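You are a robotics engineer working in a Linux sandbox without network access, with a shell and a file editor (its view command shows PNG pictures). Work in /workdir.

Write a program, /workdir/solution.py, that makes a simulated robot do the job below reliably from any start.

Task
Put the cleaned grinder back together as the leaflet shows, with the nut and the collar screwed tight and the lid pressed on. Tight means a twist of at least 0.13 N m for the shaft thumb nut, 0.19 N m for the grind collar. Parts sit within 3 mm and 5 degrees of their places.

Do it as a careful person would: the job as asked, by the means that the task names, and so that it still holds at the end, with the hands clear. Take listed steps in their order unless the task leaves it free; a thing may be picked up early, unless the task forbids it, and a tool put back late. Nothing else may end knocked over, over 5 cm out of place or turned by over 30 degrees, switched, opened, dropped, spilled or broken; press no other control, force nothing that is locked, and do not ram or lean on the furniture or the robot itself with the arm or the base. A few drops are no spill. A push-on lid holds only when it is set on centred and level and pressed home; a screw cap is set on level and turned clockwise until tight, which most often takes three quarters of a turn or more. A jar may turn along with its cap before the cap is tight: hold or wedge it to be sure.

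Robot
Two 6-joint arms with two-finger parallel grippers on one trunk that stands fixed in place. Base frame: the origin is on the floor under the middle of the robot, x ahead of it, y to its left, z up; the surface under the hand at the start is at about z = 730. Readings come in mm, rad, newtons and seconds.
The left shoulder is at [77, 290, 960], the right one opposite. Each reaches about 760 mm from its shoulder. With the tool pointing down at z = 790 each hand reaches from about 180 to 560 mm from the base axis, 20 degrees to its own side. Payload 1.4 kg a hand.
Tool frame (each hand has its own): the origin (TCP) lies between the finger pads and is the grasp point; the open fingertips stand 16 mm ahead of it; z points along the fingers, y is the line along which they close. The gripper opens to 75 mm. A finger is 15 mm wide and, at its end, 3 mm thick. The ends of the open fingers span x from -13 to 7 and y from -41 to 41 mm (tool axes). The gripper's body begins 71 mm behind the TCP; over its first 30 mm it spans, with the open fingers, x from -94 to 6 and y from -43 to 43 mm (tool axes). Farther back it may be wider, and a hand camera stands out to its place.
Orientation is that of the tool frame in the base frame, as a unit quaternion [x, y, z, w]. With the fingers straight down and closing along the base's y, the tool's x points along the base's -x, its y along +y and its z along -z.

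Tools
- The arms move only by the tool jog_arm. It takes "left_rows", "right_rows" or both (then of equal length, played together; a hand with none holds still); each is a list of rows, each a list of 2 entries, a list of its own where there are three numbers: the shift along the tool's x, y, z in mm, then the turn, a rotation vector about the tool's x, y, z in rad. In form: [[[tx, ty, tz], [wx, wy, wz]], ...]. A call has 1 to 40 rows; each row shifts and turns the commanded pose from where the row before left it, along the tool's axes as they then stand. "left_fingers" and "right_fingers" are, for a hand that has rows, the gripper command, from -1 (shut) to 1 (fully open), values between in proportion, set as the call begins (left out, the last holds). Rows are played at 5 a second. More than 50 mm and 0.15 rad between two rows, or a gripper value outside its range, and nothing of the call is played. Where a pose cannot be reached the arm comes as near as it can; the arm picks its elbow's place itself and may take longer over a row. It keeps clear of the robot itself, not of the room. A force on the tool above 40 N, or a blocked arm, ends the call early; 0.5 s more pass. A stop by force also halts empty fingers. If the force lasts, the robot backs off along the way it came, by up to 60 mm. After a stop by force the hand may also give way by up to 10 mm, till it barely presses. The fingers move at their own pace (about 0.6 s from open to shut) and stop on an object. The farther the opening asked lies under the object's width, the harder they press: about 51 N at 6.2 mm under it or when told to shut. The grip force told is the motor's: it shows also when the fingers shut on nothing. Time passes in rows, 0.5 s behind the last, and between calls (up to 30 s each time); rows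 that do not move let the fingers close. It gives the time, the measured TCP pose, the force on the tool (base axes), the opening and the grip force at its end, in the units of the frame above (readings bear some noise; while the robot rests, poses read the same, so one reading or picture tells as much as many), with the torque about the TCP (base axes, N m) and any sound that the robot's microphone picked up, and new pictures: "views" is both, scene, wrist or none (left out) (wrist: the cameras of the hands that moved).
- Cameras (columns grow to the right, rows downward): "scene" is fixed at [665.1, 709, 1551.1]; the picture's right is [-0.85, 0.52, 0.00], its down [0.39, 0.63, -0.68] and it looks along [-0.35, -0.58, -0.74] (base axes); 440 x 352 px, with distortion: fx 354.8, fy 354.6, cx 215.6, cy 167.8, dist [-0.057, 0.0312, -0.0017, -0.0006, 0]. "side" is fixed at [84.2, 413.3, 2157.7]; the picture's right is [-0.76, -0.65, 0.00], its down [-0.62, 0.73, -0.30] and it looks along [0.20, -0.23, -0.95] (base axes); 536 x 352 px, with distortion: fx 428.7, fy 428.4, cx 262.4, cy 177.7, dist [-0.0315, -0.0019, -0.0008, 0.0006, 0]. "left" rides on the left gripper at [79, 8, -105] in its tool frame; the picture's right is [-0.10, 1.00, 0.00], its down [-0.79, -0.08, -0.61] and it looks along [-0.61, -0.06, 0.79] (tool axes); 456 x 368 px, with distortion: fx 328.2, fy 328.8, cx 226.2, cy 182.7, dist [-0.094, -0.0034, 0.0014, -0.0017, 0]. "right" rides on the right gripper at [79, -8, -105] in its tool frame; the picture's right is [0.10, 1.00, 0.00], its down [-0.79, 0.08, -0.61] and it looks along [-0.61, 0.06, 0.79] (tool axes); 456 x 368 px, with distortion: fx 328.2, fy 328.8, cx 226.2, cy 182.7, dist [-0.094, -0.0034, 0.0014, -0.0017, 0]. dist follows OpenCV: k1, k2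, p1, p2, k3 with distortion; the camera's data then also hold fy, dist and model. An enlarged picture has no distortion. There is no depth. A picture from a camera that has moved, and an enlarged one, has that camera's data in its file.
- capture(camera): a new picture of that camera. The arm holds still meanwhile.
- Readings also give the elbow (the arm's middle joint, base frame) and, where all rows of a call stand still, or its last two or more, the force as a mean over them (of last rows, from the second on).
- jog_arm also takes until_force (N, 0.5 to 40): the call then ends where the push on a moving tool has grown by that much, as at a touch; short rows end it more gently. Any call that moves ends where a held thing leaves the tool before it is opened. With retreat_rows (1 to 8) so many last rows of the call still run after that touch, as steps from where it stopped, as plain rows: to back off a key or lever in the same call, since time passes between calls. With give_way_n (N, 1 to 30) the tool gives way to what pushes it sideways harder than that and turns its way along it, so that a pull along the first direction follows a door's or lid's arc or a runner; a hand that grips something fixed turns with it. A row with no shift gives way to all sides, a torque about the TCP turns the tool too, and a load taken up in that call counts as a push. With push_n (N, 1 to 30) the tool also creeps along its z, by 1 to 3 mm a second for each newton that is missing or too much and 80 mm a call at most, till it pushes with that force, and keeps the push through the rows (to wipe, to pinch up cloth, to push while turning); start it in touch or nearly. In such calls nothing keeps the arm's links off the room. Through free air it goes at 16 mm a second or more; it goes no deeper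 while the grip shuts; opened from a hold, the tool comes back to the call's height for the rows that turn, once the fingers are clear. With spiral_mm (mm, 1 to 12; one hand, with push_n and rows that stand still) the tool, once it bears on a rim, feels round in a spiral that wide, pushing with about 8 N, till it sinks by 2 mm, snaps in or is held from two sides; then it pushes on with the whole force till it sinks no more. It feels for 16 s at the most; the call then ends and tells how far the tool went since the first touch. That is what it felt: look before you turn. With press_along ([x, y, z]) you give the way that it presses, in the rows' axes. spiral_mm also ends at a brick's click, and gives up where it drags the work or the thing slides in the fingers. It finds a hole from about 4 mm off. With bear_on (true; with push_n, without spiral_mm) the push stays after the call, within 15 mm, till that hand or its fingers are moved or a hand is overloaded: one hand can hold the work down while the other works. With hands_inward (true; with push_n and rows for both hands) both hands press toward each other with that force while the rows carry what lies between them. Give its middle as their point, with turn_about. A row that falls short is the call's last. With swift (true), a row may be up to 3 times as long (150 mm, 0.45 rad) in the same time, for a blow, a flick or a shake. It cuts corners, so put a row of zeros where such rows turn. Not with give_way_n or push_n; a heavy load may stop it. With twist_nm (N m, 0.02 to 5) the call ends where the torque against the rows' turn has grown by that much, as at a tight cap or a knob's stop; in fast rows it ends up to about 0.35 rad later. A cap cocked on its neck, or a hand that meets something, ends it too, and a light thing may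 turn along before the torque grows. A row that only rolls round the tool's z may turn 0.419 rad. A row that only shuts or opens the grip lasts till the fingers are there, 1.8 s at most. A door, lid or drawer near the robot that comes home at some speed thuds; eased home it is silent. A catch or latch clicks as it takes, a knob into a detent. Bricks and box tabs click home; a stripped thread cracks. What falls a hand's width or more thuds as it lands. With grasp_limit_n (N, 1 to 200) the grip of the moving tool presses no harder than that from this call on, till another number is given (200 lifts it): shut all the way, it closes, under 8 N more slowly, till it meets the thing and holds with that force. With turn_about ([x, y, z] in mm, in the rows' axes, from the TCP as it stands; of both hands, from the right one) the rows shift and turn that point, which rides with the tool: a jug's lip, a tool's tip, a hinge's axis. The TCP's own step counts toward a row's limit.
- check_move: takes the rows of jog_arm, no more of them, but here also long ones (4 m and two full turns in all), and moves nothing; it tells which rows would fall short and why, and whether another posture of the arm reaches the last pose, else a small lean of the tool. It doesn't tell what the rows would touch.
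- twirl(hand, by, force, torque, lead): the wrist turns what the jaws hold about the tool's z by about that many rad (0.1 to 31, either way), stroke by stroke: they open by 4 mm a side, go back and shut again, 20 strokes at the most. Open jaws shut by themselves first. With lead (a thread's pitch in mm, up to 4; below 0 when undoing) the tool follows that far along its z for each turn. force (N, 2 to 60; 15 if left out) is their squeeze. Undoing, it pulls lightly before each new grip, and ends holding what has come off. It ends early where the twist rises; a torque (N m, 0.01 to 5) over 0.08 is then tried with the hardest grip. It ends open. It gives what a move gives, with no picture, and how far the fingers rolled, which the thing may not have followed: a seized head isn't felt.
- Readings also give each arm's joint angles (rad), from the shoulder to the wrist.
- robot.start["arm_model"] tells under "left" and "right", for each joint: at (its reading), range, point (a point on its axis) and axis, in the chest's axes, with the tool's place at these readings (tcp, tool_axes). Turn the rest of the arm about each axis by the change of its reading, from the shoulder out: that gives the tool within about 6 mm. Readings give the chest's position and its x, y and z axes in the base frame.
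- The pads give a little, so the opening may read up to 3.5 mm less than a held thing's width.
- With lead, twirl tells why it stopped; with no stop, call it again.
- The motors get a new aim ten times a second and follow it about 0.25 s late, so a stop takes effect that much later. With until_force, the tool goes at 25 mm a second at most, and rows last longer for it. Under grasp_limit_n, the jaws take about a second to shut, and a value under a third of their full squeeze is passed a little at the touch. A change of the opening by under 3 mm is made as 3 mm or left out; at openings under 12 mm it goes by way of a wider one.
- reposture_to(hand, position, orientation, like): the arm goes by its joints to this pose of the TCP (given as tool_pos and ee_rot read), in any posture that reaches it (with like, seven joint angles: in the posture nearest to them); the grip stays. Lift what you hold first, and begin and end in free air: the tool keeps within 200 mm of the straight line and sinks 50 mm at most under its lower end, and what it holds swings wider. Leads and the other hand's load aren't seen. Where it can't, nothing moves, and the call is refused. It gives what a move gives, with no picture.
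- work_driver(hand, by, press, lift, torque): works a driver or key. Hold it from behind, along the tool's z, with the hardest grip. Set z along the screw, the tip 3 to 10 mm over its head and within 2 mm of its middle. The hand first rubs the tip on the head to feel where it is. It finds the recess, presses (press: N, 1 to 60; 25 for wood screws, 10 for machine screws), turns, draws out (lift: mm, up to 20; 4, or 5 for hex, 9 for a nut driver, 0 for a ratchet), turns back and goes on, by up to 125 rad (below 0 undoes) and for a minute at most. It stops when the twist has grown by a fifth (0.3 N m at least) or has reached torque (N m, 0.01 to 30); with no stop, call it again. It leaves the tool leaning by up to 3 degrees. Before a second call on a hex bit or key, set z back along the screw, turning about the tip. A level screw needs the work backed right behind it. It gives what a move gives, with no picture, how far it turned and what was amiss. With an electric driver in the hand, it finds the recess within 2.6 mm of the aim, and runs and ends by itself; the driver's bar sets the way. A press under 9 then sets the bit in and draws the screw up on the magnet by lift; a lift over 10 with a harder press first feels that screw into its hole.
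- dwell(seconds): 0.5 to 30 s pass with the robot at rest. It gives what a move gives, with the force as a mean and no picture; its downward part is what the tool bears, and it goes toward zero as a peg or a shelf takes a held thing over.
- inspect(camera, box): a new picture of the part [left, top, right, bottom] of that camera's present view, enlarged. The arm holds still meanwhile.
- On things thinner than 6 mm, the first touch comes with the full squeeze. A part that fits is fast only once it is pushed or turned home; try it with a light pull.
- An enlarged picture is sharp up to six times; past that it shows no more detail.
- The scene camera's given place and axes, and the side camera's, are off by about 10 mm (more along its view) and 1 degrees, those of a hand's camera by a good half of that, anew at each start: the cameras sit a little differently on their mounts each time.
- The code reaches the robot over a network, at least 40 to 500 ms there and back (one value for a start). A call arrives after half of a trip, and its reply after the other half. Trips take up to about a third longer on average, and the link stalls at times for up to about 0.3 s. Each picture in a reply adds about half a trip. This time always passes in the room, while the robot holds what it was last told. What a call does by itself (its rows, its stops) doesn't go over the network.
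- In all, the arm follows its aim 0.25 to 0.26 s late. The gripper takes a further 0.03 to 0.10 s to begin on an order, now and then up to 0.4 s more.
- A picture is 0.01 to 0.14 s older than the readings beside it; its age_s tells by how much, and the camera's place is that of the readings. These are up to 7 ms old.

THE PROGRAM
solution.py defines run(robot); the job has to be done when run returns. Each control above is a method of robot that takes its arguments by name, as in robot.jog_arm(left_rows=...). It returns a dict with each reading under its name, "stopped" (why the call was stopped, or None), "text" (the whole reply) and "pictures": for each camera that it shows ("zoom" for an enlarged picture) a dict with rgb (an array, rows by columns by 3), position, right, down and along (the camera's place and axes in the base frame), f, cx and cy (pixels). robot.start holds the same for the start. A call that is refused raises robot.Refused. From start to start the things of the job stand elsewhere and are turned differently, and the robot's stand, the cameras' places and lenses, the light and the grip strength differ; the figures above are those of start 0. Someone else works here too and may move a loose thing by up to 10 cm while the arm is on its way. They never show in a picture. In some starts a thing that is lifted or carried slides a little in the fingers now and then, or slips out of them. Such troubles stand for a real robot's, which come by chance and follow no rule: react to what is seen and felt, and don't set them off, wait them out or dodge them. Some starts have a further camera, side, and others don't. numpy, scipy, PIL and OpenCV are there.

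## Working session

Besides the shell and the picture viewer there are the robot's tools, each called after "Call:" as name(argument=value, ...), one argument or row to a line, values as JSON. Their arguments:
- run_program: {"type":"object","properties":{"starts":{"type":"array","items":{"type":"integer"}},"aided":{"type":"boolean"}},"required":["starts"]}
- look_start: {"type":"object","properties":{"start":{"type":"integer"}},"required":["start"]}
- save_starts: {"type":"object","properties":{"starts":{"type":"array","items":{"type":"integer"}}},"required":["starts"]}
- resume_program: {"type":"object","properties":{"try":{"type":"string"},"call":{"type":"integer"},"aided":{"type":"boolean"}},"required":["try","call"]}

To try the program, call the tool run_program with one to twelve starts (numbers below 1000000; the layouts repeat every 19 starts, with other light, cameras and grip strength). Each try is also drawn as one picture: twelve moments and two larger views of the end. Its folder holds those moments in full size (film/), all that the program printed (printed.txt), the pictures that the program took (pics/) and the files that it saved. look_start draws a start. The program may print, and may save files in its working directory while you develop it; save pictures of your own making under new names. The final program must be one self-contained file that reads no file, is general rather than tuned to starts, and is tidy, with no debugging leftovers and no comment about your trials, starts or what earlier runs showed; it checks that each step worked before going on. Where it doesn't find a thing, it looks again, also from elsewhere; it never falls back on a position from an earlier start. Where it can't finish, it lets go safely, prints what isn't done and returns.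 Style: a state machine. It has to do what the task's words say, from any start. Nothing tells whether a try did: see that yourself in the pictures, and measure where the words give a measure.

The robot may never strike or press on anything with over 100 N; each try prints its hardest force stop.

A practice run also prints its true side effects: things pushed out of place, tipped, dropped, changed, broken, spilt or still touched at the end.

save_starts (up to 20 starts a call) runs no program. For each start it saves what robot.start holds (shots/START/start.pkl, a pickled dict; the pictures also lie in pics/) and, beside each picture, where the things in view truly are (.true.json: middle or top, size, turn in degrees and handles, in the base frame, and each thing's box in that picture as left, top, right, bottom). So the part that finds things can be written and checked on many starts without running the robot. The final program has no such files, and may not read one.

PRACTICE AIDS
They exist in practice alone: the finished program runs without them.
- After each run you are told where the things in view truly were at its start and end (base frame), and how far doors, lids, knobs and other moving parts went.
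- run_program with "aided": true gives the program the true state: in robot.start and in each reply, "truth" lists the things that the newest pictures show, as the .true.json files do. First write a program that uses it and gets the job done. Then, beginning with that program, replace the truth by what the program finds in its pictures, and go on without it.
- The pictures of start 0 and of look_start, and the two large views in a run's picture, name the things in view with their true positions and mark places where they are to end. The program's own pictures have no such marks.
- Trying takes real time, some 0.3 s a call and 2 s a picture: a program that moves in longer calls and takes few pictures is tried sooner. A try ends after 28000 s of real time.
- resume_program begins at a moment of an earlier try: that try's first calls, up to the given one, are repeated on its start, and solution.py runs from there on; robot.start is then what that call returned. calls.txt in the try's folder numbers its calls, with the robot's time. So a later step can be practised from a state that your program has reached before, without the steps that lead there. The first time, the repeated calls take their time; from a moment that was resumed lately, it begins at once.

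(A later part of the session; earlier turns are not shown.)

```bash
cd /workdir; cat src/h_bench.py src/i_skills.py
```

```text
# ---------------------------------------------------------------- the bench: looking and travelling

class Bench:
    """Both arms, the things on the table, and what the hand cameras tell about them."""

    SHARPEST = 6.5

    def __init__(self, robot):
        self.robot, self.belief = robot, Belief()
        self.arms = [Arm(robot, side, self.belief) for side in ("left", "right")]
        self.things = []
        for arm in self.arms:
            self.calibrate(arm, robot.start["pictures"][arm.side])

    def other(self, arm):
        return self.arms[1 - self.arms.index(arm)]

    def add(self, kind, frame, spread):
        self.things.append(Thing(self.belief, kind, frame, spread))
        return self.things[-1]

    def room(self, arm, skip=(), also=(), alone=False):
        other = self.other(arm)
        placed = [(thing.shape, thing.frame) for thing in self.things if thing is not arm.load and thing not in skip]
        return Room(arm, placed + list(also), None if alone else other.balls(other.q))

    def go(self, arm, frame, gap=None):
        """Bring the hand to a pose through free air.  Tells whether there was a way."""
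        arm.regain()
        goal, room = arm.joints_for(frame), self.room(arm)
        if arm.chain.slack(goal) < 0:
            raise Setback(f"the {arm.side} arm cannot reach there")
        for path in itertools.islice(room.routes(goal, max(gap or 0, arm.gap), arm.load_balls()), 0, 24, 3):
            path = arm.paced(path)
            if min(room.from_robot(q) for q in path) > 32 or not arm.objection(path):
                arm.bias = np.zeros(3)
                arm.follow(path, gap)
                return True
        return False

    def park(self, arm):
        return gap_between(arm.frame, arm.home)[0] > 30 and self.go(arm, arm.home)

    def travel(self, arm, frame, gap=None):
        """Bring the hand to a pose; the other arm makes way if it has to."""
        goal = arm.joints_for(frame)
        if goal is not None and self.room(arm).from_robot(goal) < min(30, self.room(arm, alone=True).from_robot(goal)):
            self.park(self.other(arm))
        if not (self.go(arm, frame, gap) or self.park(self.other(arm)) and self.go(arm, frame, gap)):
            raise Setback(f"no clear way for the {arm.side} arm")

    # Pictures

    def snap(self, arm, points=None, spare=0.0):
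        """A picture from a hand, enlarged so that it just holds these points with some millimetres to spare."""
        lens = arm.lens
        size, middle = np.array(lens["rgb"].shape[1::-1]), np.array([lens["cx"], lens["cy"]])
        box = np.r_[0, 0, size]
        if points is not None:
            local = apply(inverse(arm.camera.frame), points)
            depth = max(float(np.median(local[:, 2])), 50.0)
            flat = np.clip(local[:, :2] / np.maximum(local[:, 2:], 20), -0.8, 0.8)
            uv = middle + lens["f"] * flat * (1 + lens["dist"][0] * (flat ** 2).sum(axis=1, keepdims=True))
            low, high = uv.min(axis=0) - spare * lens["f"] / depth, uv.max(axis=0) + spare * lens["f"] / depth
            low, high = np.clip(low, 0, size), np.clip(high, 0, size)
            half = size / 2 * min(1, max(((high - low) / size).max(), lens["f"] / depth / self.SHARPEST, 1 / 6))
            centre = np.clip((low + high) / 2, half, size - half)
            box = np.r_[centre - half, centre + half]
        picture = self.robot.inspect(camera=arm.side, box=np.round(box).astype(int).tolist())["pictures"]["zoom"]
        arm.note(camera_frame(picture) @ inverse(arm.camera.anchor))
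        return View(picture, arm.camera.frame)

    def covers(self, but=None, hands=None):
        """What may hide a thing, as (shape, pose, margin)."""
        things = [(thing.shape, thing.frame, 0.3) for thing in self.things if thing is not but and thing.kind != "board"]
        return things + [(hand_shape(round(arm.gap)), arm.frame, 0.8) for arm in (self.arms if hands is None else hands)]

    def fit(self, view, camera, thing, shape=None, covers=None, least=0.45):
        """Find a thing near where it is expected and take that in.  Returns the fit, or None."""
        view.frame = camera.frame
        shape, frame = shape or thing.shape, thing.frame
        covers = self.covers(thing) if covers is None else covers
        points = view.edges(shape, frame, covers)[0]
        if len(points) < 12:
            return None
        centre, size = points.mean(axis=0), 2 * norm(points.std(axis=0))
        ray = centre - apply(inverse(frame), view.eye)
        noise = variance([0.08] * 3 + [0.001 + 0.15 / size] * 3)
        noise[:3, :3] += np.outer(ray, ray) * (0.0015 + 0.08 / size) ** 2
        noise = adjoint(shift(*centre)) @ noise @ adjoint(shift(*centre)).T
        cov = self.belief.doubt(thing, camera) + noise
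        there = adjoint(shift(*-centre))[:3]
        there, ray = there @ cov @ there.T, unit(ray)
        across = np.eye(3) - np.outer(ray, ray)
        reach, depth = 3 * math.sqrt(np.linalg.eigvalsh(across @ there @ across)[-1]), math.sqrt(ray @ there @ ray)
        starts = [frame]
        if reach * view.scale(apply(frame, centre)) > 4:
            depths = (0, -1.3 * depth, 1.3 * depth) if depth > 3 else (0,)
            starts += search(view, shape, [frame @ shift(*(ray * d)) for d in depths], reach, covers)
        stiffness = np.linalg.inv(cov)
        fits = [refine(view, shape, start, stiffness, frame, covers) for start in starts]
        misses = [untwist(inverse(frame) @ fit.frame) for fit in fits]
        merits = [fit.score - 0.004 * miss @ stiffness @ miss for fit, miss in zip(fits, misses)]
        best = fits[int(np.argmax(merits))]
        if max(merits) < least:
            return None
        self.belief.observe(thing, camera, inverse(view.frame) @ best.frame, best.info, noise)
        return best

    def calibrate(self, arm, picture):
        """Learn where the camera sits from the fingers that it sees."""
        return self.fit(View(picture), arm.camera, arm.fingers, hand_shape(round(arm.gap, 1)), ())

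    def sight(self, arm, things, points=None, spare=6.0):
        """Look at things, and tell for each whether it was found."""
        if points is None:
            points = np.vstack([apply(thing.frame, thing.shape.points) for thing in things])
        spread = max(math.sqrt(np.diag(self.belief.doubt(thing, arm.camera))[:3].max()) for thing in things)
        view = self.snap(arm, points, spare + 2.5 * spread)
        return [self.fit(view, arm.camera, thing) for thing in things]

    def showing(self, points, eye, but=None, hands=()):
        """The share of these points that no thing and none of these hands hides from a place."""
        hidden = np.zeros(len(points), bool)
        for shape, frame, margin in self.covers(but, hands):
            back = inverse(frame)
            hidden[~hidden] = shape.hides(apply(back, points[~hidden]), apply(back, eye), margin)
        return 1 - hidden.mean()

    def viewpoint(self, arm, point, distances, merit, pitches=(15, 0, 30, 42, -15), apart=24):
        """The best clear pose with the camera on a point, a little below the fingertips; merit(eye) is 0 to 1."""
        room, radial = self.room(arm), heading(point - arm.chain.base)
        choices = sorted((0.12 * i + 0.04 * k + 0.1 * abs(yaw), distance, pitch, radial + yaw)
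                         for i, distance in enumerate(distances) for k, pitch in enumerate(pitches)
                         for yaw in np.arange(-90, 91, 15) * DEG)
        best, most = None, -0.3
        for cost, distance, pitch, yaw in choices:
            if 1 - cost <= most:
                break
            frame = hand_down(point, yaw, pitch * DEG) @ shift(*-apply(arm.camera.local, distance * unit((0, -0.2, 1))))
            if room.at(frame, arm.gap, arm.load_balls(), 25) >= 24 and room.from_robot(arm.joints_for(frame)) > apart:
                worth = merit(apply(frame, arm.camera.local[:3, 3]))
                if worth > 0.2 and worth - cost > most:
                    best, most = frame, worth - cost
        return best

    def visit(self, arm, thing, distances=(190, 250, 330)):
        """Go where a thing shows well, and look at it."""
        points = apply(thing.frame, probes(thing.shape)[::4, :3])
        frame = self.viewpoint(arm, thing.middle, distances, lambda eye: self.showing(points, eye, thing))
        if frame is None:
            return None
        self.travel(arm, frame)
        return self.sight(arm, [thing])[0]


# ---------------------------------------------------------------- taking and seating parts

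@dataclass
class Recipe:
    """How a part is held and where it belongs, in the grinder body's frame."""

    width: float
    pads: tuple
    seat: tuple
    guide: float
    drop: float = 1.0
    force: float = 200
    turns: int = 24


RECIPES = {
    "cup": Recipe(53, (48, 52), (89.9, 0, 23.1), 3, force=25),
    "chute": Recipe(21.5, (33, 30, 36), (84.7, 0, 89.4), 14, turns=1),
    "sweeper": Recipe(17.2, (10.2, 11.2), (0, 0, 129.3), 44.7, 15),
    "cone": Recipe(26, (8, 10), (0, 0, 141.3), 32.7, 10),
    "spacer": Recipe(16, (2.5, 4, 5), (0, 0, 158.3), 15.7, 6),
    "nut": Recipe(18, (7, 9), (0, 0, 162.3), 11.7),
    "spring": Recipe(9, (11, 12.5), (35, 0, 129.3), 9.4, 4, 20),
    "carrier": Recipe(58, (20, 21.5), (0, 0, 134.1), 15.4, 4, turns=3),
    "ring": Recipe(47, (17.5, 19), (0, 0, 141.0), 17.1, 7),
    "collar": Recipe(55.4, (36, 40), (0, 0, 129.3), 29),
    "guard": Recipe(12.4, (22, 26), (0, 0, 157.3), 17, 5),
    "hopper": Recipe(57, (26, 30), (0, 0, 167.3), 7),
    "bellows": Recipe(56, (26, 30), (0, 0, 197.3), 6, force=10),
    "lid": Recipe(57, (12.5, 14), (0, 0, 228.3), 7),
}
CHUTE_GRIP = -14.0


@dataclass
class Grasp:
    """A way to take a part: the hand's pose in the part's frame, and how far the fingers open for it."""

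    arm: Arm
    local: np.ndarray
    opening: float
    cost: float


def way_out(frame):
    """The direction nearest to straight up in which open fingers leave what is between them."""
    return unit(UP - frame[2, 1] * frame[:3, 1])


class Fitter(Bench):
    """The hands' skills."""

    HOVER = 45.0

    def seats(self, part):
        """The poses, in the body's frame, in which a part is in its place."""
        recipe = RECIPES[part.kind]
        places = [recipe.seat]
        if part.kind == "spring":
            places = [apply(spin(z=slot), recipe.seat) for slot in SLOTS]
            others = [thing.local[:3, 3] for thing in self.things if thing.holder is self.body and thing is not part]
            places = [place for place in places if all(norm(place - other) > 10 for other in others)]
        first = SLOTS[0] if part.kind == "carrier" else 0
        return [shift(*place) @ spin(z=first + k * TURN / recipe.turns) for place in places for k in range(recipe.turns)]

    def best_seat(self, arm, part, local, room):
        """For a hand that holds a part so: (cost, seat, height of letting go), or None."""
        recipe, body = RECIPES[part.kind], self.body.frame
        choices = []
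        for seat in self.seats(part):
            q = arm.joints_for(body @ seat @ local)
            if arm.chain.slack(q) > 0.05:
                choices.append((0.5 * abs(q[5]) + 0.5 * abs(q[4] - math.pi / 2), len(choices), seat))
        best = None
        for cost, _, seat in sorted(choices):
            if best and cost > best[0] - 0.3:
                break
            for drop in np.arange(0, recipe.drop + 0.1, max(1, recipe.drop / 4)):
                heights = (drop, drop + 8, recipe.guide + 4)
                space = min(room.at(body @ seat @ shift(z=h) @ local, recipe.width + 5, cap=3) for h in heights)
                if space < -recipe.drop:
                    break
                total = cost + 0.3 * (3 - space) + 0.05 * drop
                if space > 0.7 and (not best or total < best[0]):
                    if room.at(body @ seat @ shift(z=recipe.guide + 8 + arm.RUN_UP) @ local, recipe.width + 5) > 7:
                        best = total, seat, drop
                if space >= 3:
                    break
        return best

    def grasps(self, arm, part):
        """Ways of taking a part that the arm can reach, as (cost, key, pose in the part's frame), cheapest first."""
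        recipe, frame, found = RECIPES[part.kind], part.frame, []
        along = CHUTE_GRIP if part.kind == "chute" else 0
        yaws = (0, math.pi) if part.kind == "chute" else np.arange(24) * TURN / 24
        for (k, pad), yaw, pitch in itertools.product(enumerate(recipe.pads), yaws, range(-45, 70, 5)):
            local = hand_down((along, 0, pad), yaw, pitch * DEG) @ shift(*-PAD)
            if (frame @ local)[2, 2] < -0.45:
                q = arm.joints_for(frame @ local)
                slack = arm.chain.slack(q)
                if slack > 0.05:
                    cost = 0.5 * k + abs(pitch - 15) / 25 + 0.3 * abs(q[5]) + 4 * max(0, 0.2 - slack)
                    found.append((cost, (pad, pitch, round(wrap(yaw, TURN / recipe.turns), 2)), local))
        return sorted(found, key=lambda item: item[0])

    def permitted(self, room, goal):
        """Near its stand the robot itself is asked whether the hand may come down to a pose."""
        path = room.arm.line(goal, way_out(goal), (self.HOVER, 20, -2))
        return min(map(room.from_robot, path)) > 22 or "robot's body" not in room.arm.objection(path)

    def plan_grasp(self, part, arms, onward):
        """The best way to take a part; onward(arm, local) is the cost of what follows, None if it cannot be done."""
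        recipe, frame, best = RECIPES[part.kind], part.frame, None
        for arm in arms:
            room, costs = self.room(arm, alone=True), {}
            for cost, key, local in self.grasps(arm, part):
                if best and cost > best.cost - 0.5:
                    break
                if key in costs and costs[key] is None:
                    continue
                goal = frame @ local
                for extra, spare in ((0, 14), (0.5, 7)):
                    opening = min(75, recipe.width + spare)
                    space = room.at(goal, opening, cap=4)
                    if space > 0.5:
                        space = min(space, *(room.at(shift(*(h * way_out(goal))) @ goal, opening, cap=4)
                                             for h in (10, 25, self.HOVER, self.HOVER + 10)))
                    if space > 0.5:
                        if key not in costs:
                            costs[key] = onward(arm, local)
                        if costs[key] is not None:
                            total = cost + extra + 0.25 * (4 - space) + costs[key]
                            if (not best or total < best.cost) and self.permitted(room, goal):
                                best = Grasp(arm, local, opening, total)
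                    if space > 1.5 or space < -6:
                        break
        return best

    def plan_for_seat(self, part, arms=None):
        rooms = {arm: self.room(arm, [part], alone=True) for arm in self.arms}

        def onward(arm, local):
            best = self.best_seat(arm, part, local, rooms[arm])
            return best and best[0]

        return self.plan_grasp(part, arms or self.arms, onward)

    def take(self, part, grasp):
        """Pick a part up from where it lies."""
        arm, recipe = grasp.arm, RECIPES[part.kind]
        goal = part.frame @ grasp.local
        self.travel(arm, shift(*(self.HOVER * way_out(goal))) @ goal, grasp.opening)
        if not self.sight(arm, [part])[0]:
            raise Setback(f"the {part.kind} is not where it was")
        grasp = self.plan_for_seat(part, [arm])
        goal = part.frame @ grasp.local
        way = way_out(goal)
        if gap_between(arm.frame, shift(*(self.HOVER * way)) @ goal)[1] > 0.1:
            self.travel(arm, shift(*(self.HOVER * way)) @ goal, grasp.opening)
        clear = (apply(part.frame, part.shape.points) @ way).max() - apply(goal, PAD) @ way + 9
        if recipe.width < 30:
            arm.bias += 0.8 * arm.glide(goal, way, clear, clear, gap=grasp.opening)
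            self.sight(arm, [part])
        for _ in range(3):
            miss = arm.glide(part.frame @ grasp.local, way, clear, gap=grasp.opening)
            print("   take miss", miss)
            if norm(miss) < 1.2 + 0.02 * recipe.width:
                break
            arm.bias += 0.8 * miss
        arm.grip(0, recipe.force)
        print("   gap", arm.gap)
        if abs(arm.gap - recipe.width + 1) > 4:
            raise Setback(f"the fingers missed the {part.kind}")
        self.hold(arm, part)
        arm.slide(30 * way)

    def hold(self, arm, part):
        """The fingers have shut on a part: it has come to their middle."""
        arm.load = part
        part.hand_over(arm, (0.4, 0.4, 0.3, 0.025, 0.025, 0.03))
        pad = apply(inverse(part.local), PAD)
        axis = np.array([CHUTE_GRIP if part.kind == "chute" else 0, 0, pad[2]])
        across = np.r_[part.local[1, :3], 0, 0, 0]
        self.belief.rewrite(part.span, np.eye(len(self.belief.mean))[part.span], 9 * np.outer(across, across))
        jacobian = np.array([part.local[1, :3] @ adjoint(shift(*-axis))[:3], np.r_[0, 0, 0, np.cross(UP, across[:3])]])
        self.belief.constrain(jacobian @ part.jacobian_from(arm), -np.array([apply(part.local, axis)[1], part.local[1, 2]]),
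                              (0.15, 0.01))

    def post_watcher(self, arm, part):
        """Bring the other hand's camera where it sees a held part from the side.  Returns that arm, or None."""
        watcher, middle = self.other(arm), part.middle
        points = apply(part.frame, probes(part.shape)[::3, :3])

        def merit(eye):
            angle = angle_between(eye - middle, arm.camera.frame[:3, 3] - middle)
            return min(1, 1.3 * self.showing(points, eye, part, [arm])) * min(1, math.sin(angle) / 0.75)

        local = apply(inverse(watcher.camera.frame), middle)
        if (150 < local[2] < 340 and angle_between(local, (0, -0.2, 1)) < 0.25 and merit(watcher.camera.frame[:3, 3]) > 0.7
                and self.room(watcher).from_robot(watcher.q) > 30):
            return watcher
        frame = self.viewpoint(watcher, middle, (250, 300, 350), merit, (25, 35, 12, 45), 45)
        return watcher if frame is not None and self.go(watcher, frame, 75) else None

    def compare(self, arm, part):
        """Look at a part and the body in one picture.  Tells whether the part was found."""
        seat = apply(self.body.frame, RECIPES[part.kind].seat if part.kind in ("cup", "chute") else (0, 0, 135))
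        around = seat + 42 * np.array([(1, 0, 0), (-1, 0, 0), (0, 1, 0), (0, -1, 0), (0, 0, -0.4)])
        return self.sight(arm, [self.body, part], np.vstack([apply(part.frame, part.shape.points), around]), 3)[1]

    def offset(self, part, seat):
        """A part's place relative to a seat, and its tilt."""
        relative = inverse(self.body.frame @ seat) @ part.frame
        return relative[:3, 3], angle_between(relative[:3, 2], UP)

    def insert(self, arm, part):
        """Bring a held part down into its place."""
        recipe, clear = RECIPES[part.kind], RECIPES[part.kind].guide + 4
        best = self.best_seat(arm, part, inverse(part.local), self.room(arm, alone=True))
        if not best:
            raise Setback(f"the {part.kind} cannot be seated as it is held")
        _, seat, drop = best

        def goal():
            return self.body.frame @ seat @ inverse(part.local)

        way = self.body.frame[:3, 2]
        self.travel(arm, shift(*((clear + arm.RUN_UP) * way)) @ goal())
        if not self.compare(arm, part):
            raise Setback(f"the {part.kind} is not in the fingers as it was")
        watcher = self.post_watcher(arm, part)
        for _ in range(3):
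            miss = arm.glide(goal(), way, clear, clear)
            arm.bias += 0.8 * miss
            for camera in filter(None, (arm, watcher)):
                self.compare(camera, part)
            print("   hover", self.offset(part, seat), "bias", arm.bias, "sd", np.sqrt(np.diag(self.belief.doubt(part, self.body))))
            miss = arm.glide(goal(), way, clear, drop)
            print("   insert miss", miss, "drop", drop)
            part.loosen((0.5, 0.5, 1.5, 0.04, 0.04, 0.03))
            for camera in filter(None, (arm, watcher)):
                self.compare(camera, part)
            place, tilt = self.offset(part, seat)
            print("   down", place, tilt)
            if place[2] < max(drop + 2, recipe.guide - 5):
                return seat
        raise Setback(f"the {part.kind} does not go in")

    def let_go(self, arm, part, way, rise):
        arm.grip(RECIPES[part.kind].width + 7)
        arm.load = None
        arm.slide(rise * way)
```

```bash
cd /workdir; cat dev/dbg.py dev/e_common.py dev/e_asm.py dev/e_body.py dev/load.py dev/sheet.py dev/meas.py dev/truth.py
```

```text
# ======== debugging hooks (not part of the final program)
import pickle, time, os, traceback
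np.set_printoptions(precision=2, suppress=True, linewidth=200)
NAMES = {"body": "blue grinder body", "cup": "catch cup", "chute": "grinder chute", "sweeper": "brass sweeper", "cone": "cone burr", "spacer": "white spacer", "nut": "shaft thumb nut", "spring": "carrier spring", "carrier": "red burr carrier", "ring": "ring burr", "collar": "grind collar", "guard": "orange bean guard", "hopper": "blue hopper", "bellows": "rubber bellows", "lid": "walnut bellows lid"}
DBG = dict(n=0, truth=None, calls=0, t=0, log=[], t0=time.time(), text=False)
class Spy:
    def __init__(s, r): s._r = r; s.start = r.start; s.Refused = r.Refused; DBG['truth'] = r.start.get('truth')
    def __getattr__(s, name):
        f = getattr(s._r, name)
        def call(**k):
            DBG['calls'] += 1
            o = f(**k); DBG['t'] = o.get('time', DBG['t']); DBG['last'] = o
            if o.get('truth'): DBG['truth'] = o['truth']
            extra = [l for l in o['text'].split('\n') if l.strip() and not l.startswith(('left_', 'right_', 'chest', 'time', 'picture', 'truth', 'left joints allow', 'right joints allow'))]
            if name not in ('inspect', 'capture', 'check_move') and (extra and DBG['text'] or o.get('stopped') or any(w in o['text'] for w in ('sound', 'reach', 'thud', 'click', 'crack'))):
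                print('   [%d %s]' % (DBG['calls'], name), ' | '.join(extra)[:400], 'STOP:%s' % o['stopped'] if o.get('stopped') else '')
            return o
        return call
def stamp(): return '[c%d t%.0f r%.0f]' % (DBG['calls'], DBG['t'], time.time() - DBG['t0'])
def truth_err(thing):
    if not DBG['truth'] or thing.kind not in NAMES: return ''
    ts = [t for t in DBG['truth'] if t['name'] == NAMES[thing.kind]]
    if not ts: return 'no truth'
    m = apply(thing.frame, (38.7, 0, 87)) if thing.kind == 'body' else thing.middle
    t = min(ts, key=lambda t: norm(m - t['centre']))
    return 'err %s tilt %.1f/%s' % (np.round(m - t['centre'], 1), angle_between(thing.frame[:3, 2], UP) / DEG, t.get('tilt'))
def mark(view, shape, frame, covers, colour):
    if not hasattr(view, 'canvas'):
        view.canvas = cv2.resize(np.ascontiguousarray(view.rgb[..., ::-1]), None, fx=1.5, fy=1.5, interpolation=cv2.INTER_CUBIC); DBG['n'] += 1; view.n = DBG['n']; view.label = ''
    p, _ = view.edges(shape, frame, covers)
    for u in view.project(apply(frame, p)): cv2.circle(view.canvas, tuple(((u + 0.5) * 24 - 8).astype(int)), 12, colour, -1, cv2.LINE_AA, 4)
def flush(view, label):
    view.label += ' ' + label
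    im = np.ascontiguousarray(view.canvas[::-1, ::-1] if getattr(view, 'flip', True) else view.canvas).copy(); cv2.putText(im, '%d%s' % (view.n, view.label), (3, 20), 0, 0.7, (0, 255, 255), 2)
    os.makedirs('dbg', exist_ok=True); cv2.imwrite('dbg/%03d.jpg' % view.n, im, [1, 90])
_fit = Bench.fit
def fit_dbg(self, view, camera, thing, shape=None, covers=None, **k):
    before = thing.frame; rel0 = inverse(camera.frame) @ before
    r = _fit(self, view, camera, thing, shape, covers, **k)
    view.frame = camera.frame
    mark(view, shape or thing.shape, thing.frame, self.covers(thing) if covers is None else covers, (0, 255, 0) if r else (0, 0, 255))
    flush(view, '%s:%s' % (thing.kind, '%.2f' % r.score if r else 'X'))
    c = (shape or thing.shape).points.mean(axis=0) if thing.kind != 'body' else np.array([0, 0, 150.])
    d = apply(inverse(camera.frame) @ thing.frame, c) - apply(rel0, c)
    print('   pic%d %s %s %s moved(cam) %s %s' % (view.n, getattr(camera.holder, 'side', 'scene')[0], thing.kind, '%.2f/%d' % (r.score, r.count) if r else 'FAIL', np.round(d, 1), truth_err(thing)))
    DBG['log'].append(dict(n=view.n, kind=thing.kind, pic=dict(rgb=view.rgb, f=view.f, cx=view.middle[0], cy=view.middle[1], position=view.eye.copy(), right=view.frame[:3, 0], down=view.frame[:3, 1], along=view.frame[:3, 2]), frame=thing.frame, ok=bool(r), hands=[(a.gap, a.frame) for a in self.arms], things=[(t.kind, t.frame) for t in self.things], truth=DBG['truth']))
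    return r
Bench.fit = fit_dbg
def shot(bench, arm, points=None, spare=10, label='shot'):
    v = bench.snap(arm, points, spare); mark(v, Shape(), np.eye(4), (), (0, 0, 0)); flush(v, label); print('   pic%d %s' % (v.n, label))
    DBG['log'].append(dict(n=v.n, kind=label, pic=dict(rgb=v.rgb, f=v.f, cx=v.middle[0], cy=v.middle[1], position=v.eye.copy(), right=v.frame[:3, 0], down=v.frame[:3, 1], along=v.frame[:3, 2]), hands=[(a.gap, a.frame) for a in bench.arms], things=[(t.kind, t.frame) for t in bench.things], truth=DBG['truth']))
    return v
def save_log(): pickle.dump(DBG['log'], open('log.pkl', 'wb'))
def from_truth(bench, truth):
    out = {}
    for t in truth:
        kind = [k for k, n in NAMES.items() if n == t['name']]
        if not kind: continue
        kind = kind[0]; S = SHAPES[kind]; tl = 0.002 if t['tilt'] < 1 else 0.3
        if kind == 'body': F = shift(*t['centre']) @ spin(z=(t['yaw'] - 90) * DEG) @ shift(-38.7, 0, -87); sp = [5, 5, .3 if t['tilt'] < 1 else 5, tl / 3, tl / 3, 0.03]
        else:
            F = shift(*t['centre']) @ spin(z=t['yaw'] * DEG) @ shift(z=-(S.low[2] + S.high[2]) / 2); sp = [4, 4, .3 if t['tilt'] < 1 else 3, tl, tl, 0.5]
        th = bench.add(kind, F, sp); out.setdefault(kind, []).append(th)
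        if kind == 'spacer' and abs(t['centre'][2] - 750) < 1: out['board'] = [bench.add('board', shift(t['centre'][0] + 20, t['centre'][1] - 375, 740), [3, 3, .1, .001, .001, .01])]
    return out

LIMIT = 600
class Timeout(BaseException): pass
def watchdog(seconds):
    import threading, signal, sys
    def hard():
        print('WATCHDOG hard exit'); sys.stdout.flush(); os._exit(3)
    t = threading.Timer(seconds + 60, hard); t.daemon = True; t.start()
    try:
        def h(*a): raise Timeout()
        signal.signal(signal.SIGALRM, h); signal.alarm(int(seconds))
    except ValueError: print('no alarm')
    return t
def run(robot):
    t = watchdog(LIMIT); robot = Spy(robot)
    try: work(robot)
    except (Exception, Timeout): print(traceback.format_exc()[-1500:])
    save_log(); print(stamp()); t.cancel()

def setup(robot):
    b = Fitter(robot); T = from_truth(b, robot.start['truth']); b.body = T['body'][0]
    return b, T
def do(b, part):
    t = time.time(); g = b.plan_for_seat(part)
    print('==', part.kind, stamp(), 'plan %.1fs' % (time.time() - t), g and (g.arm.side, round(g.cost, 2), g.opening, 'pitch %.0f' % (angle_between(g.local[:3, 2], -UP) / DEG), 'pad', apply(g.local, PAD)))
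    b.take(part, g); arm = g.arm
    b.sight(arm, [part])
    seat = b.insert(arm, part)
    b.let_go(arm, part, b.body.frame[:3, 2], RECIPES[part.kind].guide + 25)
    part.put(b.body.frame @ seat, (1, 1, 2, .04, .04, .3), b.body)
    b.compare(arm, part); b.compare(b.other(arm), part); print('   seated', b.offset(part, seat))
def work(robot):
    b, T = setup(robot); L, R = b.arms
    b.park(R); b.visit(L, b.body, (260, 330))
    for k in ('sweeper', 'cone', 'spacer'):
        if k in T:
            try: do(b, T[k][0])
            except Setback as e: print('SETBACK', e); break

def work(robot):
    b = Bench(robot); L, R = b.arms
    T = from_truth(b, robot.start['truth']); body = T['body'][0]
    A = min(b.arms, key=lambda a: norm((body.frame[:3, 3] - a.chain.base)[:2])); O = b.other(A)
    if body.frame[2, 3] < 739: body.loosen([5, 5, 5, .1, .1, .03])
    b.travel(O, hand_down((330, 420 * np.sign(O.chain.base[1]), 980), 0.3 * np.sign(O.chain.base[1])))
    crown = apply(body.frame, (0, 0, 140)); rad = heading(crown - A.chain.base)
    top = lambda: apply(body.frame, body.shape.points[body.shape.points[:, 2] > 95])
    for d in (300, 230):
        b.travel(A, b.viewpoint(A, crown, d)); b.sight(A, [body])
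    def grasp():
        for p in (10, 20, 30, 35, 40, 45):
            G = hand_down(apply(body.frame, (0, 0, 150)), rad, p * DEG) @ shift(*-PAD)
            if min(b.room(A, [body]).at(shift(z=h) @ G, 24) for h in (0, 50, 110)) > 0: return G
    G = grasp(); print('room', b.room(A).at(G, 24), 'pitch', angle_between(G[:3, 2], -UP) / DEG, 'R', norm((crown - A.chain.base)[:2]), 'closing dir in body', body.frame[:3, :3].T @ G[:3, 1])
    b.travel(A, shift(z=45) @ G, 24); b.sight(A, [body], top())
    m = A.glide(grasp(), UP, 30); print('miss', m)
    A.grip(0); print('gap', A.gap, stamp())
    body.loosen([1] * 3 + [.01] * 3); b.sight(A, [body], top())
    body.hand_over(A, [0.1] * 3 + [.001] * 3); A.load = body
    a0 = A.aim; t0 = A.told; l0 = body.local
    for h in (30, 60, 75, 90, 105, 120, 135):
        o = A.jog([shift(z=h - 7) @ a0] + [shift(z=h) @ a0] * 3)
        body.loosen([4] * 3 + [.04] * 3)
        r = b.sight(A, [body], top())
        print(h, 'rise', A.told[:3, 3] - t0[:3, 3], 'turn', rotvec(A.told @ inverse(t0)) / DEG, 'F', o.get(A.side + '_mean force'), 'slip', untwist(inverse(l0 @ shift(z=150)) @ body.local @ shift(z=150)) * [1, 1, 1, 57, 57, 57])
        if A.told[2, 3] - t0[2, 3] > 30 or A.adrift: break
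    v = b.viewpoint(O, body.middle - UP * 40, 330, heading(crown - O.chain.base) + np.array([0, .3, -.3]), (35, 25, 45))
    if v is not None: b.travel(O, v); shot(b, O, apply(body.frame, body.shape.points), 30)
    move = np.array([-60, 0, 0]) if crown[0] < 520 else np.array([-150, 0, 0])
    a1 = A.aim
    A.jog([shift(*(move * k / 10)) @ a1 for k in range(1, 11)]); print('moved', A.told[:3, 3] - t0[:3, 3])
    a1 = A.aim
    A.jog([shift(z=-k) @ a1 for k in np.linspace(0, a1[2, 3] - a0[2, 3], 14)]); print('down', A.told[:3, 3] - t0[:3, 3])
    body.loosen([4] * 3 + [.04] * 3); b.sight(A, [body], top())
    A.grip(30); A.load = None; body.hand_over(None, [3] * 3 + [.03] * 3); A.slide(UP * 60); b.sight(A, [body])
import glob,pickle,sys,time
for f in sorted(glob.glob('/workdir/src/*.py')): exec(compile(open(f).read(),f,'exec'))
np.set_printoptions(precision=2,suppress=True,linewidth=200)
def getlog(n): return pickle.load(open(sorted(glob.glob('/workdir/runs/%s*'%n))[0]+'/log.pkl','rb'))
import sys,glob,cv2,numpy as np
# usage: sheet.py RUN[_start] "1,2,5-8" cols scale
d=sorted(glob.glob('/workdir/runs/%s*'%sys.argv[1]))[0]; ns=[]
for p in sys.argv[2].split(','):
    a=p.split('-'); ns+=list(range(int(a[0]),int(a[-1])+1))
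cols=int(sys.argv[3]) if len(sys.argv)>3 else 3; sc=float(sys.argv[4]) if len(sys.argv)>4 else 0.7
W,H=int(684*sc),int(560*sc)
ims=[cv2.resize(cv2.imread('%s/dbg/%03d.jpg'%(d,n)),(W,H),interpolation=cv2.INTER_AREA) for n in ns if glob.glob('%s/dbg/%03d.jpg'%(d,n))]
ims+=[ims[0]*0]*(-len(ims)%cols)
cv2.imwrite('/workdir/tmp/a.png',np.vstack([np.hstack(ims[i:i+cols]) for i in range(0,len(ims),cols)]))
import pickle,glob,sys,time
from scipy import optimize
sys.path.insert(0,'/workdir/dev')
from mont import mont
for f in ('a_geom','b_shape','d_vision'): exec(open(f'/workdir/src/{f}.py').read())
np.set_printoptions(precision=2,suppress=True,linewidth=200)
def getlog(n): return pickle.load(open(glob.glob('/workdir/runs/%03d*'%n)[0]+'/log.pkl','rb'))
def draw(view,items,k=2,label='',covers=()):
    im=cv2.resize(np.ascontiguousarray(view.rgb[...,::-1]),None,fx=k,fy=k,interpolation=cv2.INTER_CUBIC)
    for n,(shape,frame) in enumerate(items):
        p,t=view.edges(shape,frame,covers)
        for u in view.project(apply(frame,p)):
            cv2.circle(im,tuple(((u+0.5)*k*16-8).astype(int)),int(16*max(0.5,k/2)),[(0,255,0),(255,0,255),(255,255,0),(0,0,255)][n%4],-1,cv2.LINE_AA,4)
    im=np.ascontiguousarray(im[::-1,::-1]); cv2.putText(im,label,(3,14),0,0.5,(0,255,255),1)
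    return im
def truth_pose(e,name,k=0):
    t=[t for t in e['truth'] if t['name']==name][k]
    return shift(*t['centre'])@spin(z=t['yaw']*DEG)@shift(z=-t['size'][2]/2),t
def optimise(build,par,free,obs,spread,rounds=6,widths=(3,2,1.5,1.2,1.1,1.1),hold=3.0):
    """obs: list of [view, frame, prior]; joint fit of the poses and the shape's numbers."""
    par=dict(par); p0=dict(par)
    for rd in range(rounds):
        w=widths[min(rd,len(widths)-1)]
        S=build(par); cnt=[]
        orig=Shape.count
        def rec(self,l): n=orig(self,l); cnt.append(n); return n
        Shape.count=rec; build(par); n0=len(cnt); Shape.count=orig
        alts=[]
        for k in free:
            it=iter(cnt[:n0]); Shape.count=lambda self,l: next(it)
            alts.append(build({**par,k:par[k]+1e-3})); Shape.count=orig
        H=np.eye(len(free))/hold**2; g=np.array([(p0[k]-par[k])/hold**2 for k in free]); sc=[]
        for o in obs:
            v=o[0]; fit=refine(v,S,o[1],spread,o[2],widths=(w*1.5,w)); o[1]=F=fit.frame; sc.append(fit.score)
            eye=apply(inverse(F),v.eye); c2=[]
            def rec2(self,l): n=orig(self,l); c2.append(n); return n
            Shape.count=rec2; P,T=S.edges_from(eye); Shape.count=orig
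            keep=v.holds(v.project(apply(F,P)))&~S.hides(P,eye)&~v.covered(apply(F,P))
            D=[]
            for A in alts:
                it=iter(c2); Shape.count=lambda self,l: next(it,2); P2=A.edges_from(eye)[0]; Shape.count=orig
                D.append((P2-P)[keep]/1e-3 if len(P2)==len(P) else 0*P[keep])
            P,T=P[keep],T[keep]; X=apply(F,P)
            nrm,off,wt=match(v,X,T@F[:3,:3].T,w); loc=apply(inverse(v.frame),X)
            pull=np.c_[nrm,-(nrm*loc[:,:2]).sum(1)/loc[:,2]]*(v.f/loc[:,2:]); pull=pull@v.frame[:3,:3].T@F[:3,:3]
            Jp=np.c_[pull,np.cross(P,pull)]; Jm=np.array([(d*pull).sum(1) for d in D]).T
            wt=wt*0.5
            K=np.diag(np.array(spread,float)**-2); offp=inverse(o[2])@F
            A=Jp.T@(Jp*wt[:,None])+K; B=Jp.T@(Jm*wt[:,None]); gp=Jp.T@(wt*off)-K@np.r_[offp[:3,3],rotvec(offp)]
            H+=Jm.T@(Jm*wt[:,None])-B.T@np.linalg.solve(A,B); g+=Jm.T@(wt*off)-B.T@np.linalg.solve(A,gp)
        d=np.linalg.solve(H,g)
        for k,x in zip(free,d): par[k]+=x
    print('scores',np.array(sc))
    sd=np.sqrt(np.diag(np.linalg.inv(H)))
    print(' '.join('%s=%.2f(%.2f)'%(k,par[k],s) for k,s in zip(free,sd)))
    return par

def frozen(fn,counts=None):
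    """run fn with Shape.count recorded (counts None) or replayed"""
    orig=Shape.count; rec=[]
    if counts is None:
        def c(self,l): n=orig(self,l); rec.append(n); return n
    else:
        it=iter(counts); c=lambda self,l: next(it,2)
    Shape.count=c
    try: r=fn()
    finally: Shape.count=orig
    return r,rec
def optimise2(build,par,free,obs,poses,widths=(4,3,2,1.5,1.2,1.1,1.1),hold=3.0,quiet=False):
    """obs: (view,key,extra[,offset]); poses: key->[frame,prior,spread]; build(par,extra)."""
    par=dict(par); p0=dict(par); keys=list(poses); nf=len(free); N=nf+6*len(keys)
    hold=np.array([hold.get(k,hold['*']) if isinstance(hold,dict) else hold for k in free],float)
    for w in widths:
        H=np.zeros((N,N)); g=np.zeros(N); H[:nf,:nf]=np.diag(hold**-2.); g[:nf]=[(p0[k]-par[k])/h**2 for k,h in zip(free,hold)]
        for i,k in enumerate(keys):
            F,P0,sp=poses[k]; K=np.diag(np.array(sp,float)**-2); o=inverse(P0)@F; s=slice(nf+6*i,nf+6*i+6)
            H[s,s]+=K; g[s]-=K@np.r_[o[:3,3],rotvec(o)]
        cache={}; sc=[]
        for o in obs:
            v,key,extra=o[:3]; F=poses[key][0]
            if extra not in cache:
                S,cnt=frozen(lambda:build(par,extra)); cache[extra]=(S,[frozen(lambda:build({**par,k:par[k]+1e-3},extra),cnt)[0] for k in free])
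            S,alts=cache[extra]; eye=apply(inverse(F),v.eye)
            (P,T),c2=frozen(lambda:S.edges_from(eye)); X=apply(F,P)
            keep=v.holds(v.project(X))&~S.hides(P,eye)&~v.covered(X)&(v.normals(X,T@F[:3,:3].T)[2]>0.3*v.scale(F[:3,3]))
            if keep.sum()<3: sc.append(0); continue
            D=[]
            for A in alts:
                P2=frozen(lambda:A.edges_from(eye),c2)[0][0]; D.append((P2-P)[keep]/1e-3 if len(P2)==len(P) else 0*P[keep])
            P,T,X=P[keep],T[keep],X[keep]
            nrm,off,wt=match(v,X,T@F[:3,:3].T,w); loc=apply(inverse(v.frame),X); sc.append(wt.mean())
            pull=np.c_[nrm,-(nrm*loc[:,:2]).sum(1)/loc[:,2]]*(v.f/loc[:,2:]); pull=pull@v.frame[:3,:3].T@F[:3,:3]
            J=np.zeros((len(P),N)); i=keys.index(key)
            if nf: J[:,:nf]=np.array([(d*pull).sum(1) for d in D]).T
            J[:,nf+6*i:nf+6*i+6]=np.c_[pull,np.cross(P,pull)]; wt=wt*0.5/max(0.6*w,0.8)**2
            H+=J.T@(J*wt[:,None]); g+=J.T@(wt*off)
        d=np.linalg.solve(H,g)
        for k,x in zip(free,d): par[k]+=x
        for i,k in enumerate(keys): poses[k][0]=poses[k][0]@twist(d[nf+6*i:nf+6*i+6])
    sd=np.sqrt(np.diag(np.linalg.inv(H)))
    if not quiet:
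        print('scores',np.array(sc)); print(' '.join('%s=%.2f(%.2f)'%(k,par[k],s) for k,s in zip(free,sd)))
    return par
def bright(im,top=150): return (255*np.clip(im.astype(float)/top,0,1)**0.7).astype(np.uint8)
import re,numpy as np
def layouts():
    L={};
    for l in open('/workdir/truth_all.txt'):
        if l.startswith('---'): k=int(l.split()[-1]); L[k]=[]
        else:
            m=re.match(r'\s*(.*?)\s+(\[.*?\]) (\[.*?\]) yaw (\S+) tilt (\S+) (\[.*?\])',l)
            if m: L[k].append(dict(name=m[1],centre=eval(m[2]),size=eval(m[3]),yaw=float(m[4]),tilt=float(m[5]),z=eval(m[6])))
    return L
```

```bash
cd /workdir; ls start0 start0/pics tmp pics shots/0 shots/0/pics; head -22 truth_all.txt; ls runs/019_start7 runs/019_start7/dbg; cat runs/019_start7/printed.txt | head -80
```

```text
pics:

shots/0:
pics
start.pkl

shots/0/pics:
000_left.json
000_left.png
000_left.true.json
000_right.json
000_right.png
000_right.true.json
000_scene.json
000_scene.png
000_scene.true.json
000_side.json
000_side.png
000_side.true.json

start0:
pics

start0/pics:
000_left.json
000_left.png
000_right.json
000_right.png
000_scene.json
000_scene.png
000_side.json
000_side.png

tmp:
a.png
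b.png
body1.pkl
body2.pkl
body3.pkl
body4.pkl
cal.pkl
fing1.pkl
fing2.pkl
fing3.pkl
fing4.pkl
m_left.png
m_right.png
m_scene.png
m_side.png
--- start 0
  blue grinder body    [488, 5, 827] [110, 180, 174] yaw 82 tilt 0 [740, 914] 
  blue hopper          [407, -345, 758] [57, 57, 36] yaw 101 tilt 0 [740, 776] 
  brass sweeper        [320, 375, 746] [39, 39, 12] yaw 147 tilt 0 [740, 752] 
  carrier spring       [381, 213, 747] [9, 9, 14] yaw 127 tilt 0 [740, 754] 
  carrier spring       [420, 168, 747] [9, 9, 14] yaw 62 tilt 0 [740, 754] 
  carrier spring       [436, 204, 747] [9, 9, 14] yaw 21 tilt 0 [740, 754] 
  catch cup            [401, 115, 769] [53, 53, 58] yaw -82 tilt 0 [740, 798] 
  cone burr            [455, 465, 738] [30, 30, 17] yaw -162 tilt 0 [730, 747] 
  grind collar         [379, -141, 762] [87, 87, 45] yaw 137 tilt 0 [740, 785] 
  grinder chute        [319, 210, 757] [22, 50, 40] yaw -172 tilt 23 [729, 785] 
  orange bean guard    [535, -393, 755] [43, 43, 30] yaw -7 tilt 0 [740, 770] 
  red burr carrier     [509, 194, 752] [73, 67, 24] yaw -105 tilt 0 [740, 764] 
  ring burr            [599, 362, 750] [47, 47, 22] yaw 119 tilt 26 [726, 774] 
  rubber bellows       [596, -112, 759] [56, 56, 38] yaw -8 tilt 0 [740, 778] 
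  shaft thumb nut      [499, 344, 746] [18, 18, 12] yaw -7 tilt 0 [740, 752] 
  white spacer         [414, 368, 750] [16, 16, 4] yaw -89 tilt 0 [748, 752] 
--- start 1
  blue grinder body    [506, -80, 827] [110, 180, 174] yaw 85 tilt 0 [740, 914] 
  blue hopper          [496, -428, 758] [57, 57, 36] yaw 83 tilt 0 [740, 776] 
  brass sweeper        [427, 218, 746] [39, 39, 12] yaw -147 tilt 0 [740, 752] 
  carrier spring       [520, 150, 747] [9, 9, 14] yaw 94 tilt 0 [740, 754] 
runs/019_start7:
calls.txt
dbg
film
film.png
log.pkl
pics
printed.txt
solution.py

runs/019_start7/dbg:
001.jpg
002.jpg
003.jpg
004.jpg
005.jpg
006.jpg
007.jpg
008.jpg
009.jpg
010.jpg
011.jpg
012.jpg
013.jpg
014.jpg
   pic1 l fingers 0.92/197 moved(cam) [-4.8  1.5  1.4] 
   pic2 r fingers 0.92/200 moved(cam) [2.3 1.6 5.6] 
   pic3 l body 0.73/1802 moved(cam) [-2.5 -2.7  4.4] err [ 1.4 -1.4 -0. ] tilt 0.0/0
== sweeper [c5 t7 r18] plan 9.0s ('left', np.float64(1.13), 31.2, 'pitch 15', 'pad', array([ 0. ,  0. , 10.2]))
   pic4 l sweeper 0.75/451 moved(cam) [ 1.6 -0.8 -4.4] err [-0.4  0.1  0. ] tilt 0.0/0
   pic5 l sweeper 0.71/432 moved(cam) [-0.2  0.1  0.5] err [-0.3 -0.2  0. ] tilt 0.0/0
   take miss [-0.85  0.29 -0.03]
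   gap 16.8
   pic6 l sweeper 0.73/333 moved(cam) [ 0.1 -1.2 -0.1] err [ 0.9 -0.9  0.2] tilt 0.3/0
   pic7 l body 0.74/892 moved(cam) [ 0.9 -0.7 -1.3] err [ 1.1  0.6 -0. ] tilt 0.0/0
   pic7 l sweeper 0.78/332 moved(cam) [-0.   0.   0.1] err [0.  2.1 2.3] tilt 0.5/0
   pic8 l body 0.70/718 moved(cam) [ 0.1  0.2 -0.2] err [ 1.   0.8 -0. ] tilt 0.0/0
   pic8 l sweeper 0.78/332 moved(cam) [ 0. -0.  0.] err [0.1 3.  2.4] tilt 0.3/0
   pic9 r body 0.81/962 moved(cam) [0.8 8.3 4.8] err [ 0.6  1.5 -0. ] tilt 0.0/0
   pic9 r sweeper 0.74/348 moved(cam) [-2.2 -2.6 -0.2] err [0.7 2.  0. ] tilt 0.4/0
   hover (array([-1.88, -1.2 , 44.79]), 0.006238145384306089) bias [-0.36 -0.82  1.14] sd [0.15 0.14 0.18 0.   0.   0.  ]
   insert miss [ 1.36 -0.28 -4.52] drop 0.0
   pic10 l body 0.68/629 moved(cam) [-0.7 -0.2  0.6] err [ 0.4  1.5 -0.1] tilt 0.0/0
   pic10 l sweeper 0.74/275 moved(cam) [ 0.1  0.  -0.9] err [0.1 2.4 1.2] tilt 1.0/1
   pic11 r body 0.68/523 moved(cam) [ 0.1  0.3 -0.5] err [ 0.2  1.7 -0.1] tilt 0.0/0
   pic11 r sweeper 0.64/244 moved(cam) [-1.4 -1.4 -0.7] err [ 0.4  1.2 -0.4] tilt 0.8/1
   down [-0.35  0.24  4.37] 0.014152269718011229
   pic12 l body 0.69/744 moved(cam) [ 0.5 -0.7  0.5] err [-0.2  1.7 -0.1] tilt 0.0/0
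   pic12 l sweeper 0.73/419 moved(cam) [-0.2  1.8 -3.6] err [-0.7  2.9  2.6] tilt 0.5/0
   pic13 r body 0.71/625 moved(cam) [0. 0. 0.] err [-0.1  1.8 -0.1] tilt 0.0/0
   pic13 r sweeper 0.67/290 moved(cam) [-1.6 -3.1 -0.2] err [ 0.3  1.5 -0.4] tilt 0.2/0
   seated (array([-0.34,  0.27,  0.35]), 0.003975732298881489)
== cone [c33 t51 r67] plan 0.4s ('left', np.float64(0.19), 40, 'pitch 15', 'pad', array([0., 0., 8.]))
   pic14 l cone FAIL moved(cam) [0. 0. 0.] err [0. 0. 0.] tilt 0.0/0
SETBACK the cone is not where it was
[c35 t55 r70]
```

View /workdir/start0/pics/000_scene.png

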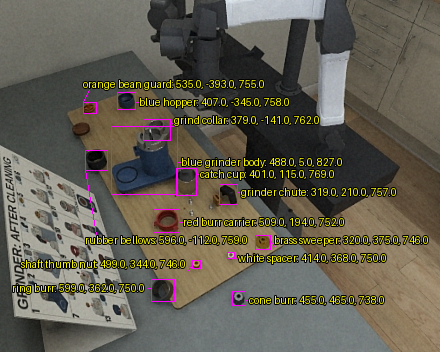

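```bash
cd /workdir; python3 dev/sheet.py 019_start7 "4,6,9,11,12,14" 3 0.9; cat dev/m_parts.py; cat dev/mont.py
```

```text
exec(open('/workdir/dev/meas.py').read())
def L(prof,rims=None,sides=()):
    def b(p,extra=None):
        S=Shape(1.0); P=[tuple(p[c] if isinstance(c,str) else c for c in pt) for pt in prof]
        S.lathe(P,rims=[i for i,q in enumerate(P) if q[0]] if rims is None else rims,sides=sides); return S
    return b
def carrier(p,extra=None):
    S=L([('r2',0),('ro',0),('ro','zc'),('rc',24),('rd',24),('ri','zd'),('ri','zs'),('r2','zs')],sides=(1,))(p)
    for k,a in enumerate((0,120,240)): S.box((p['ro']-0.5,p['rl']),(-p['w%d'%k],p['w%d'%k]),(p['l0'],p['l1']),spin(z=a*DEG))
    return S
def sweeper(p,extra=None):
    S=L([('ri',0),(19.5,0),(19.5,'t'),('rh','t'),('rh',12),('ri',12)],sides=(3,))(p)
    for a in (0,120,240): S.box((p['rh'],p['rl']),(-p['w'],p['w']),(p['t'],p['h']),spin(z=a*DEG))
    return S
def guard(p,extra=None):
    S=L([('ri',0),(21.5,0),(21.5,'t'),('ri','t')])(p)
    S.lathe([(0,0),(p['rh'],0),(p['rh'],p['t']),(p['rs'],p['t']),(p['rs'],p['zc']),(p['rc'],30),(0,30)],rims=(1,2,3,4,5),sides=(3,))
    for a in (0,180): S.box((p['rh'],p['ri']),(-p['w'],p['w']),(0,p['t']),spin(z=a*DEG))
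    return S
M={'catch cup':(L([(0,0),(26.5,0),(26.5,'zc'),('rc',58),('ri',58),('ri','zf'),(0,'zf')],sides=(1,)),dict(zc=57.3,rc=25.8,ri=24,zf=3),[(8,1),(8,3)]),
'red burr carrier':(carrier,dict(r2=21,ro=28.5,zc=23,rc=27.5,rd=25,ri=24,zd=23,zs=8,rl=38.5,w0=6,w1=6,w2=6,l0=12,l1=17),[(8,5),(8,7)]),
'ring burr':(L([('rb',0),(23.5,0),(23.5,'zc'),('rc',22),('ri',22)],rims=(1,2,3,4),sides=(1,)),dict(rb=17,zc=21.5,rc=23,ri=20),[(8,9),(8,11)]),
'white spacer':(L([('ri',0),(8,0),(8,'zc'),('rc',4),('rd',4),('ri','zc')],sides=(1,)),dict(ri=4.3,zc=3.3,rc=7.3,rd=5),[(8,13),(8,15)]),
'cone burr':(L([('ri',0),('rb',0),('rb','zb'),('rt',17),('ri',17)],sides=(2,)),dict(ri=4.3,rb=14.3,zb=2,rt=9),[(8,17),(8,19)]),
'shaft thumb nut':(L([('ri',0),(9,0),(9,'zc'),('rc',12),('ri',12)],sides=(1,)),dict(ri=4.3,zc=11.4,rc=8.4),[(8,21),(8,23)]),
'brass sweeper':(sweeper,dict(ri=4.3,t=2.5,rh=8.5,rl=19,w=1,h=5),[(8,25),(9,11),(9,13)]),
'carrier spring':(L([('ri',0),(4.5,0),(4.5,14),('ri',14)],sides=(1,)),dict(ri=3),[(9,15),(9,17)]),
'grind collar':(L([(40.5,0),(43.5,0),(43.5,'zc'),('rc','z1'),('rn','z1'),('rn',45),('ri',45),('ri','zs'),('r2','zs'),('r2','z2'),(40.5,'z2')],sides=(1,4)),dict(zc=26,rc=42.5,z1=27,rn=26,ri=21.8,zs=35,r2=18,z2=24),[(8,77),(8,79),(9,59)]),
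'orange bean guard':(guard,dict(ri=17.5,t=6,rh=10.5,rs=6,zc=28.5,rc=4.5,w=2),[(9,51),(9,53)]),
'blue hopper':(L([('r2',0),(28.5,0),(28.5,'zc'),('rc',36),('ri',36),('ri','z1'),('r1','z2'),('r1','z3'),('r2','z3')],sides=(1,)),dict(r2=26,zc=35.3,rc=28,ri=26,z1=26,r1=19,z2=16,z3=11),[(8,83),(9,55),(9,57)]),
'rubber bellows':(L([('ri',0),('rb',0),('rb','zb'),('r1','zb'),('r1','z1'),(28,'z1'),(28,38),('ri',38)],rims=(0,1,5,6,7),sides=(3,)),dict(ri=22.5,rb=25,zb=7,r1=27.5,z1=32),[(8,87),(8,89)]),
}
if __name__=='__main__':
    logs={8:getlog(8),9:getlog(9)}; ims=[]; out={}
    for name in (sys.argv[1:] or M):
        b,par,pics=M[name]; S=b(par); obs=[]; poses={}
        for n,i in pics:
            e=logs[n][i]; v=View(e['pic'])
            ts=[t for t in logs[n][i-1]['truth']+e['truth'] if t['name']==name]; t=min(ts,key=lambda t:norm(v.project(np.array(t['centre']))-v.size/2))
            F=shift(*t['centre'])@shift(z=-t['size'][2]/2); yaws=range(0,360,10) if name in ('red burr carrier','brass sweeper','orange bean guard') else [0]
            g=search(v,S,[shift(*(unit(F[:3,3]-v.eye)*d))@F@spin(z=y*DEG) for d in (-20,-10,0,10,20) for y in yaws],30,keep=5)
            f=max([refine(v,S,x,[20,20,20,.05,.05,.2],widths=(8,5,3,2)) for x in g],key=lambda f:f.score)
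            obs.append((v,(n,i),None)); poses[n,i]=[f.frame,f.frame,[20,20,20,.05,.05,.2]]
        print(name); par=optimise2(b,par,list(par),obs,poses,widths=(8,6,5,4,3,2,2,1.5),hold=2); out[name]=par
        for v,k,x in obs: ims.append(draw(v,[(b(par),poses[k][0])],1))
    mont(ims,5,'tmp/a.png',False,0.85)
import sys,glob,cv2,numpy as np
def mont(ims,cols,out,flip=False,scale=1):
    if flip: ims=[i[::-1,::-1] for i in ims]
    if scale!=1: ims=[cv2.resize(i,None,fx=scale,fy=scale,interpolation=cv2.INTER_AREA if scale<1 else cv2.INTER_CUBIC) for i in ims]
    h=max(i.shape[0] for i in ims); w=max(i.shape[1] for i in ims); rows=-(-len(ims)//cols)
    C=np.zeros((rows*h,cols*w,3),np.uint8)
    for k,i in enumerate(ims): C[(k//cols)*h:(k//cols)*h+i.shape[0],(k%cols)*w:(k%cols)*w+i.shape[1]]=i
    cv2.imwrite(out,C)
if __name__=='__main__':
    a=sys.argv[1:]; flip='-f' in a; a=[x for x in a if x!='-f']
    cols=int(a[0]); sc=float(a[1]); fs=a[2:]
    ims=[]
    for f in fs:
        i=cv2.imread(f)
        if flip: i=np.ascontiguousarray(i[::-1,::-1])
        cv2.putText(i,f.split('/')[-1][:-4],(3,12),0,0.4,(0,255,255),1); ims.append(i)
    mont(ims,cols,'/workdir/tmp/a.png',False,sc)
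```

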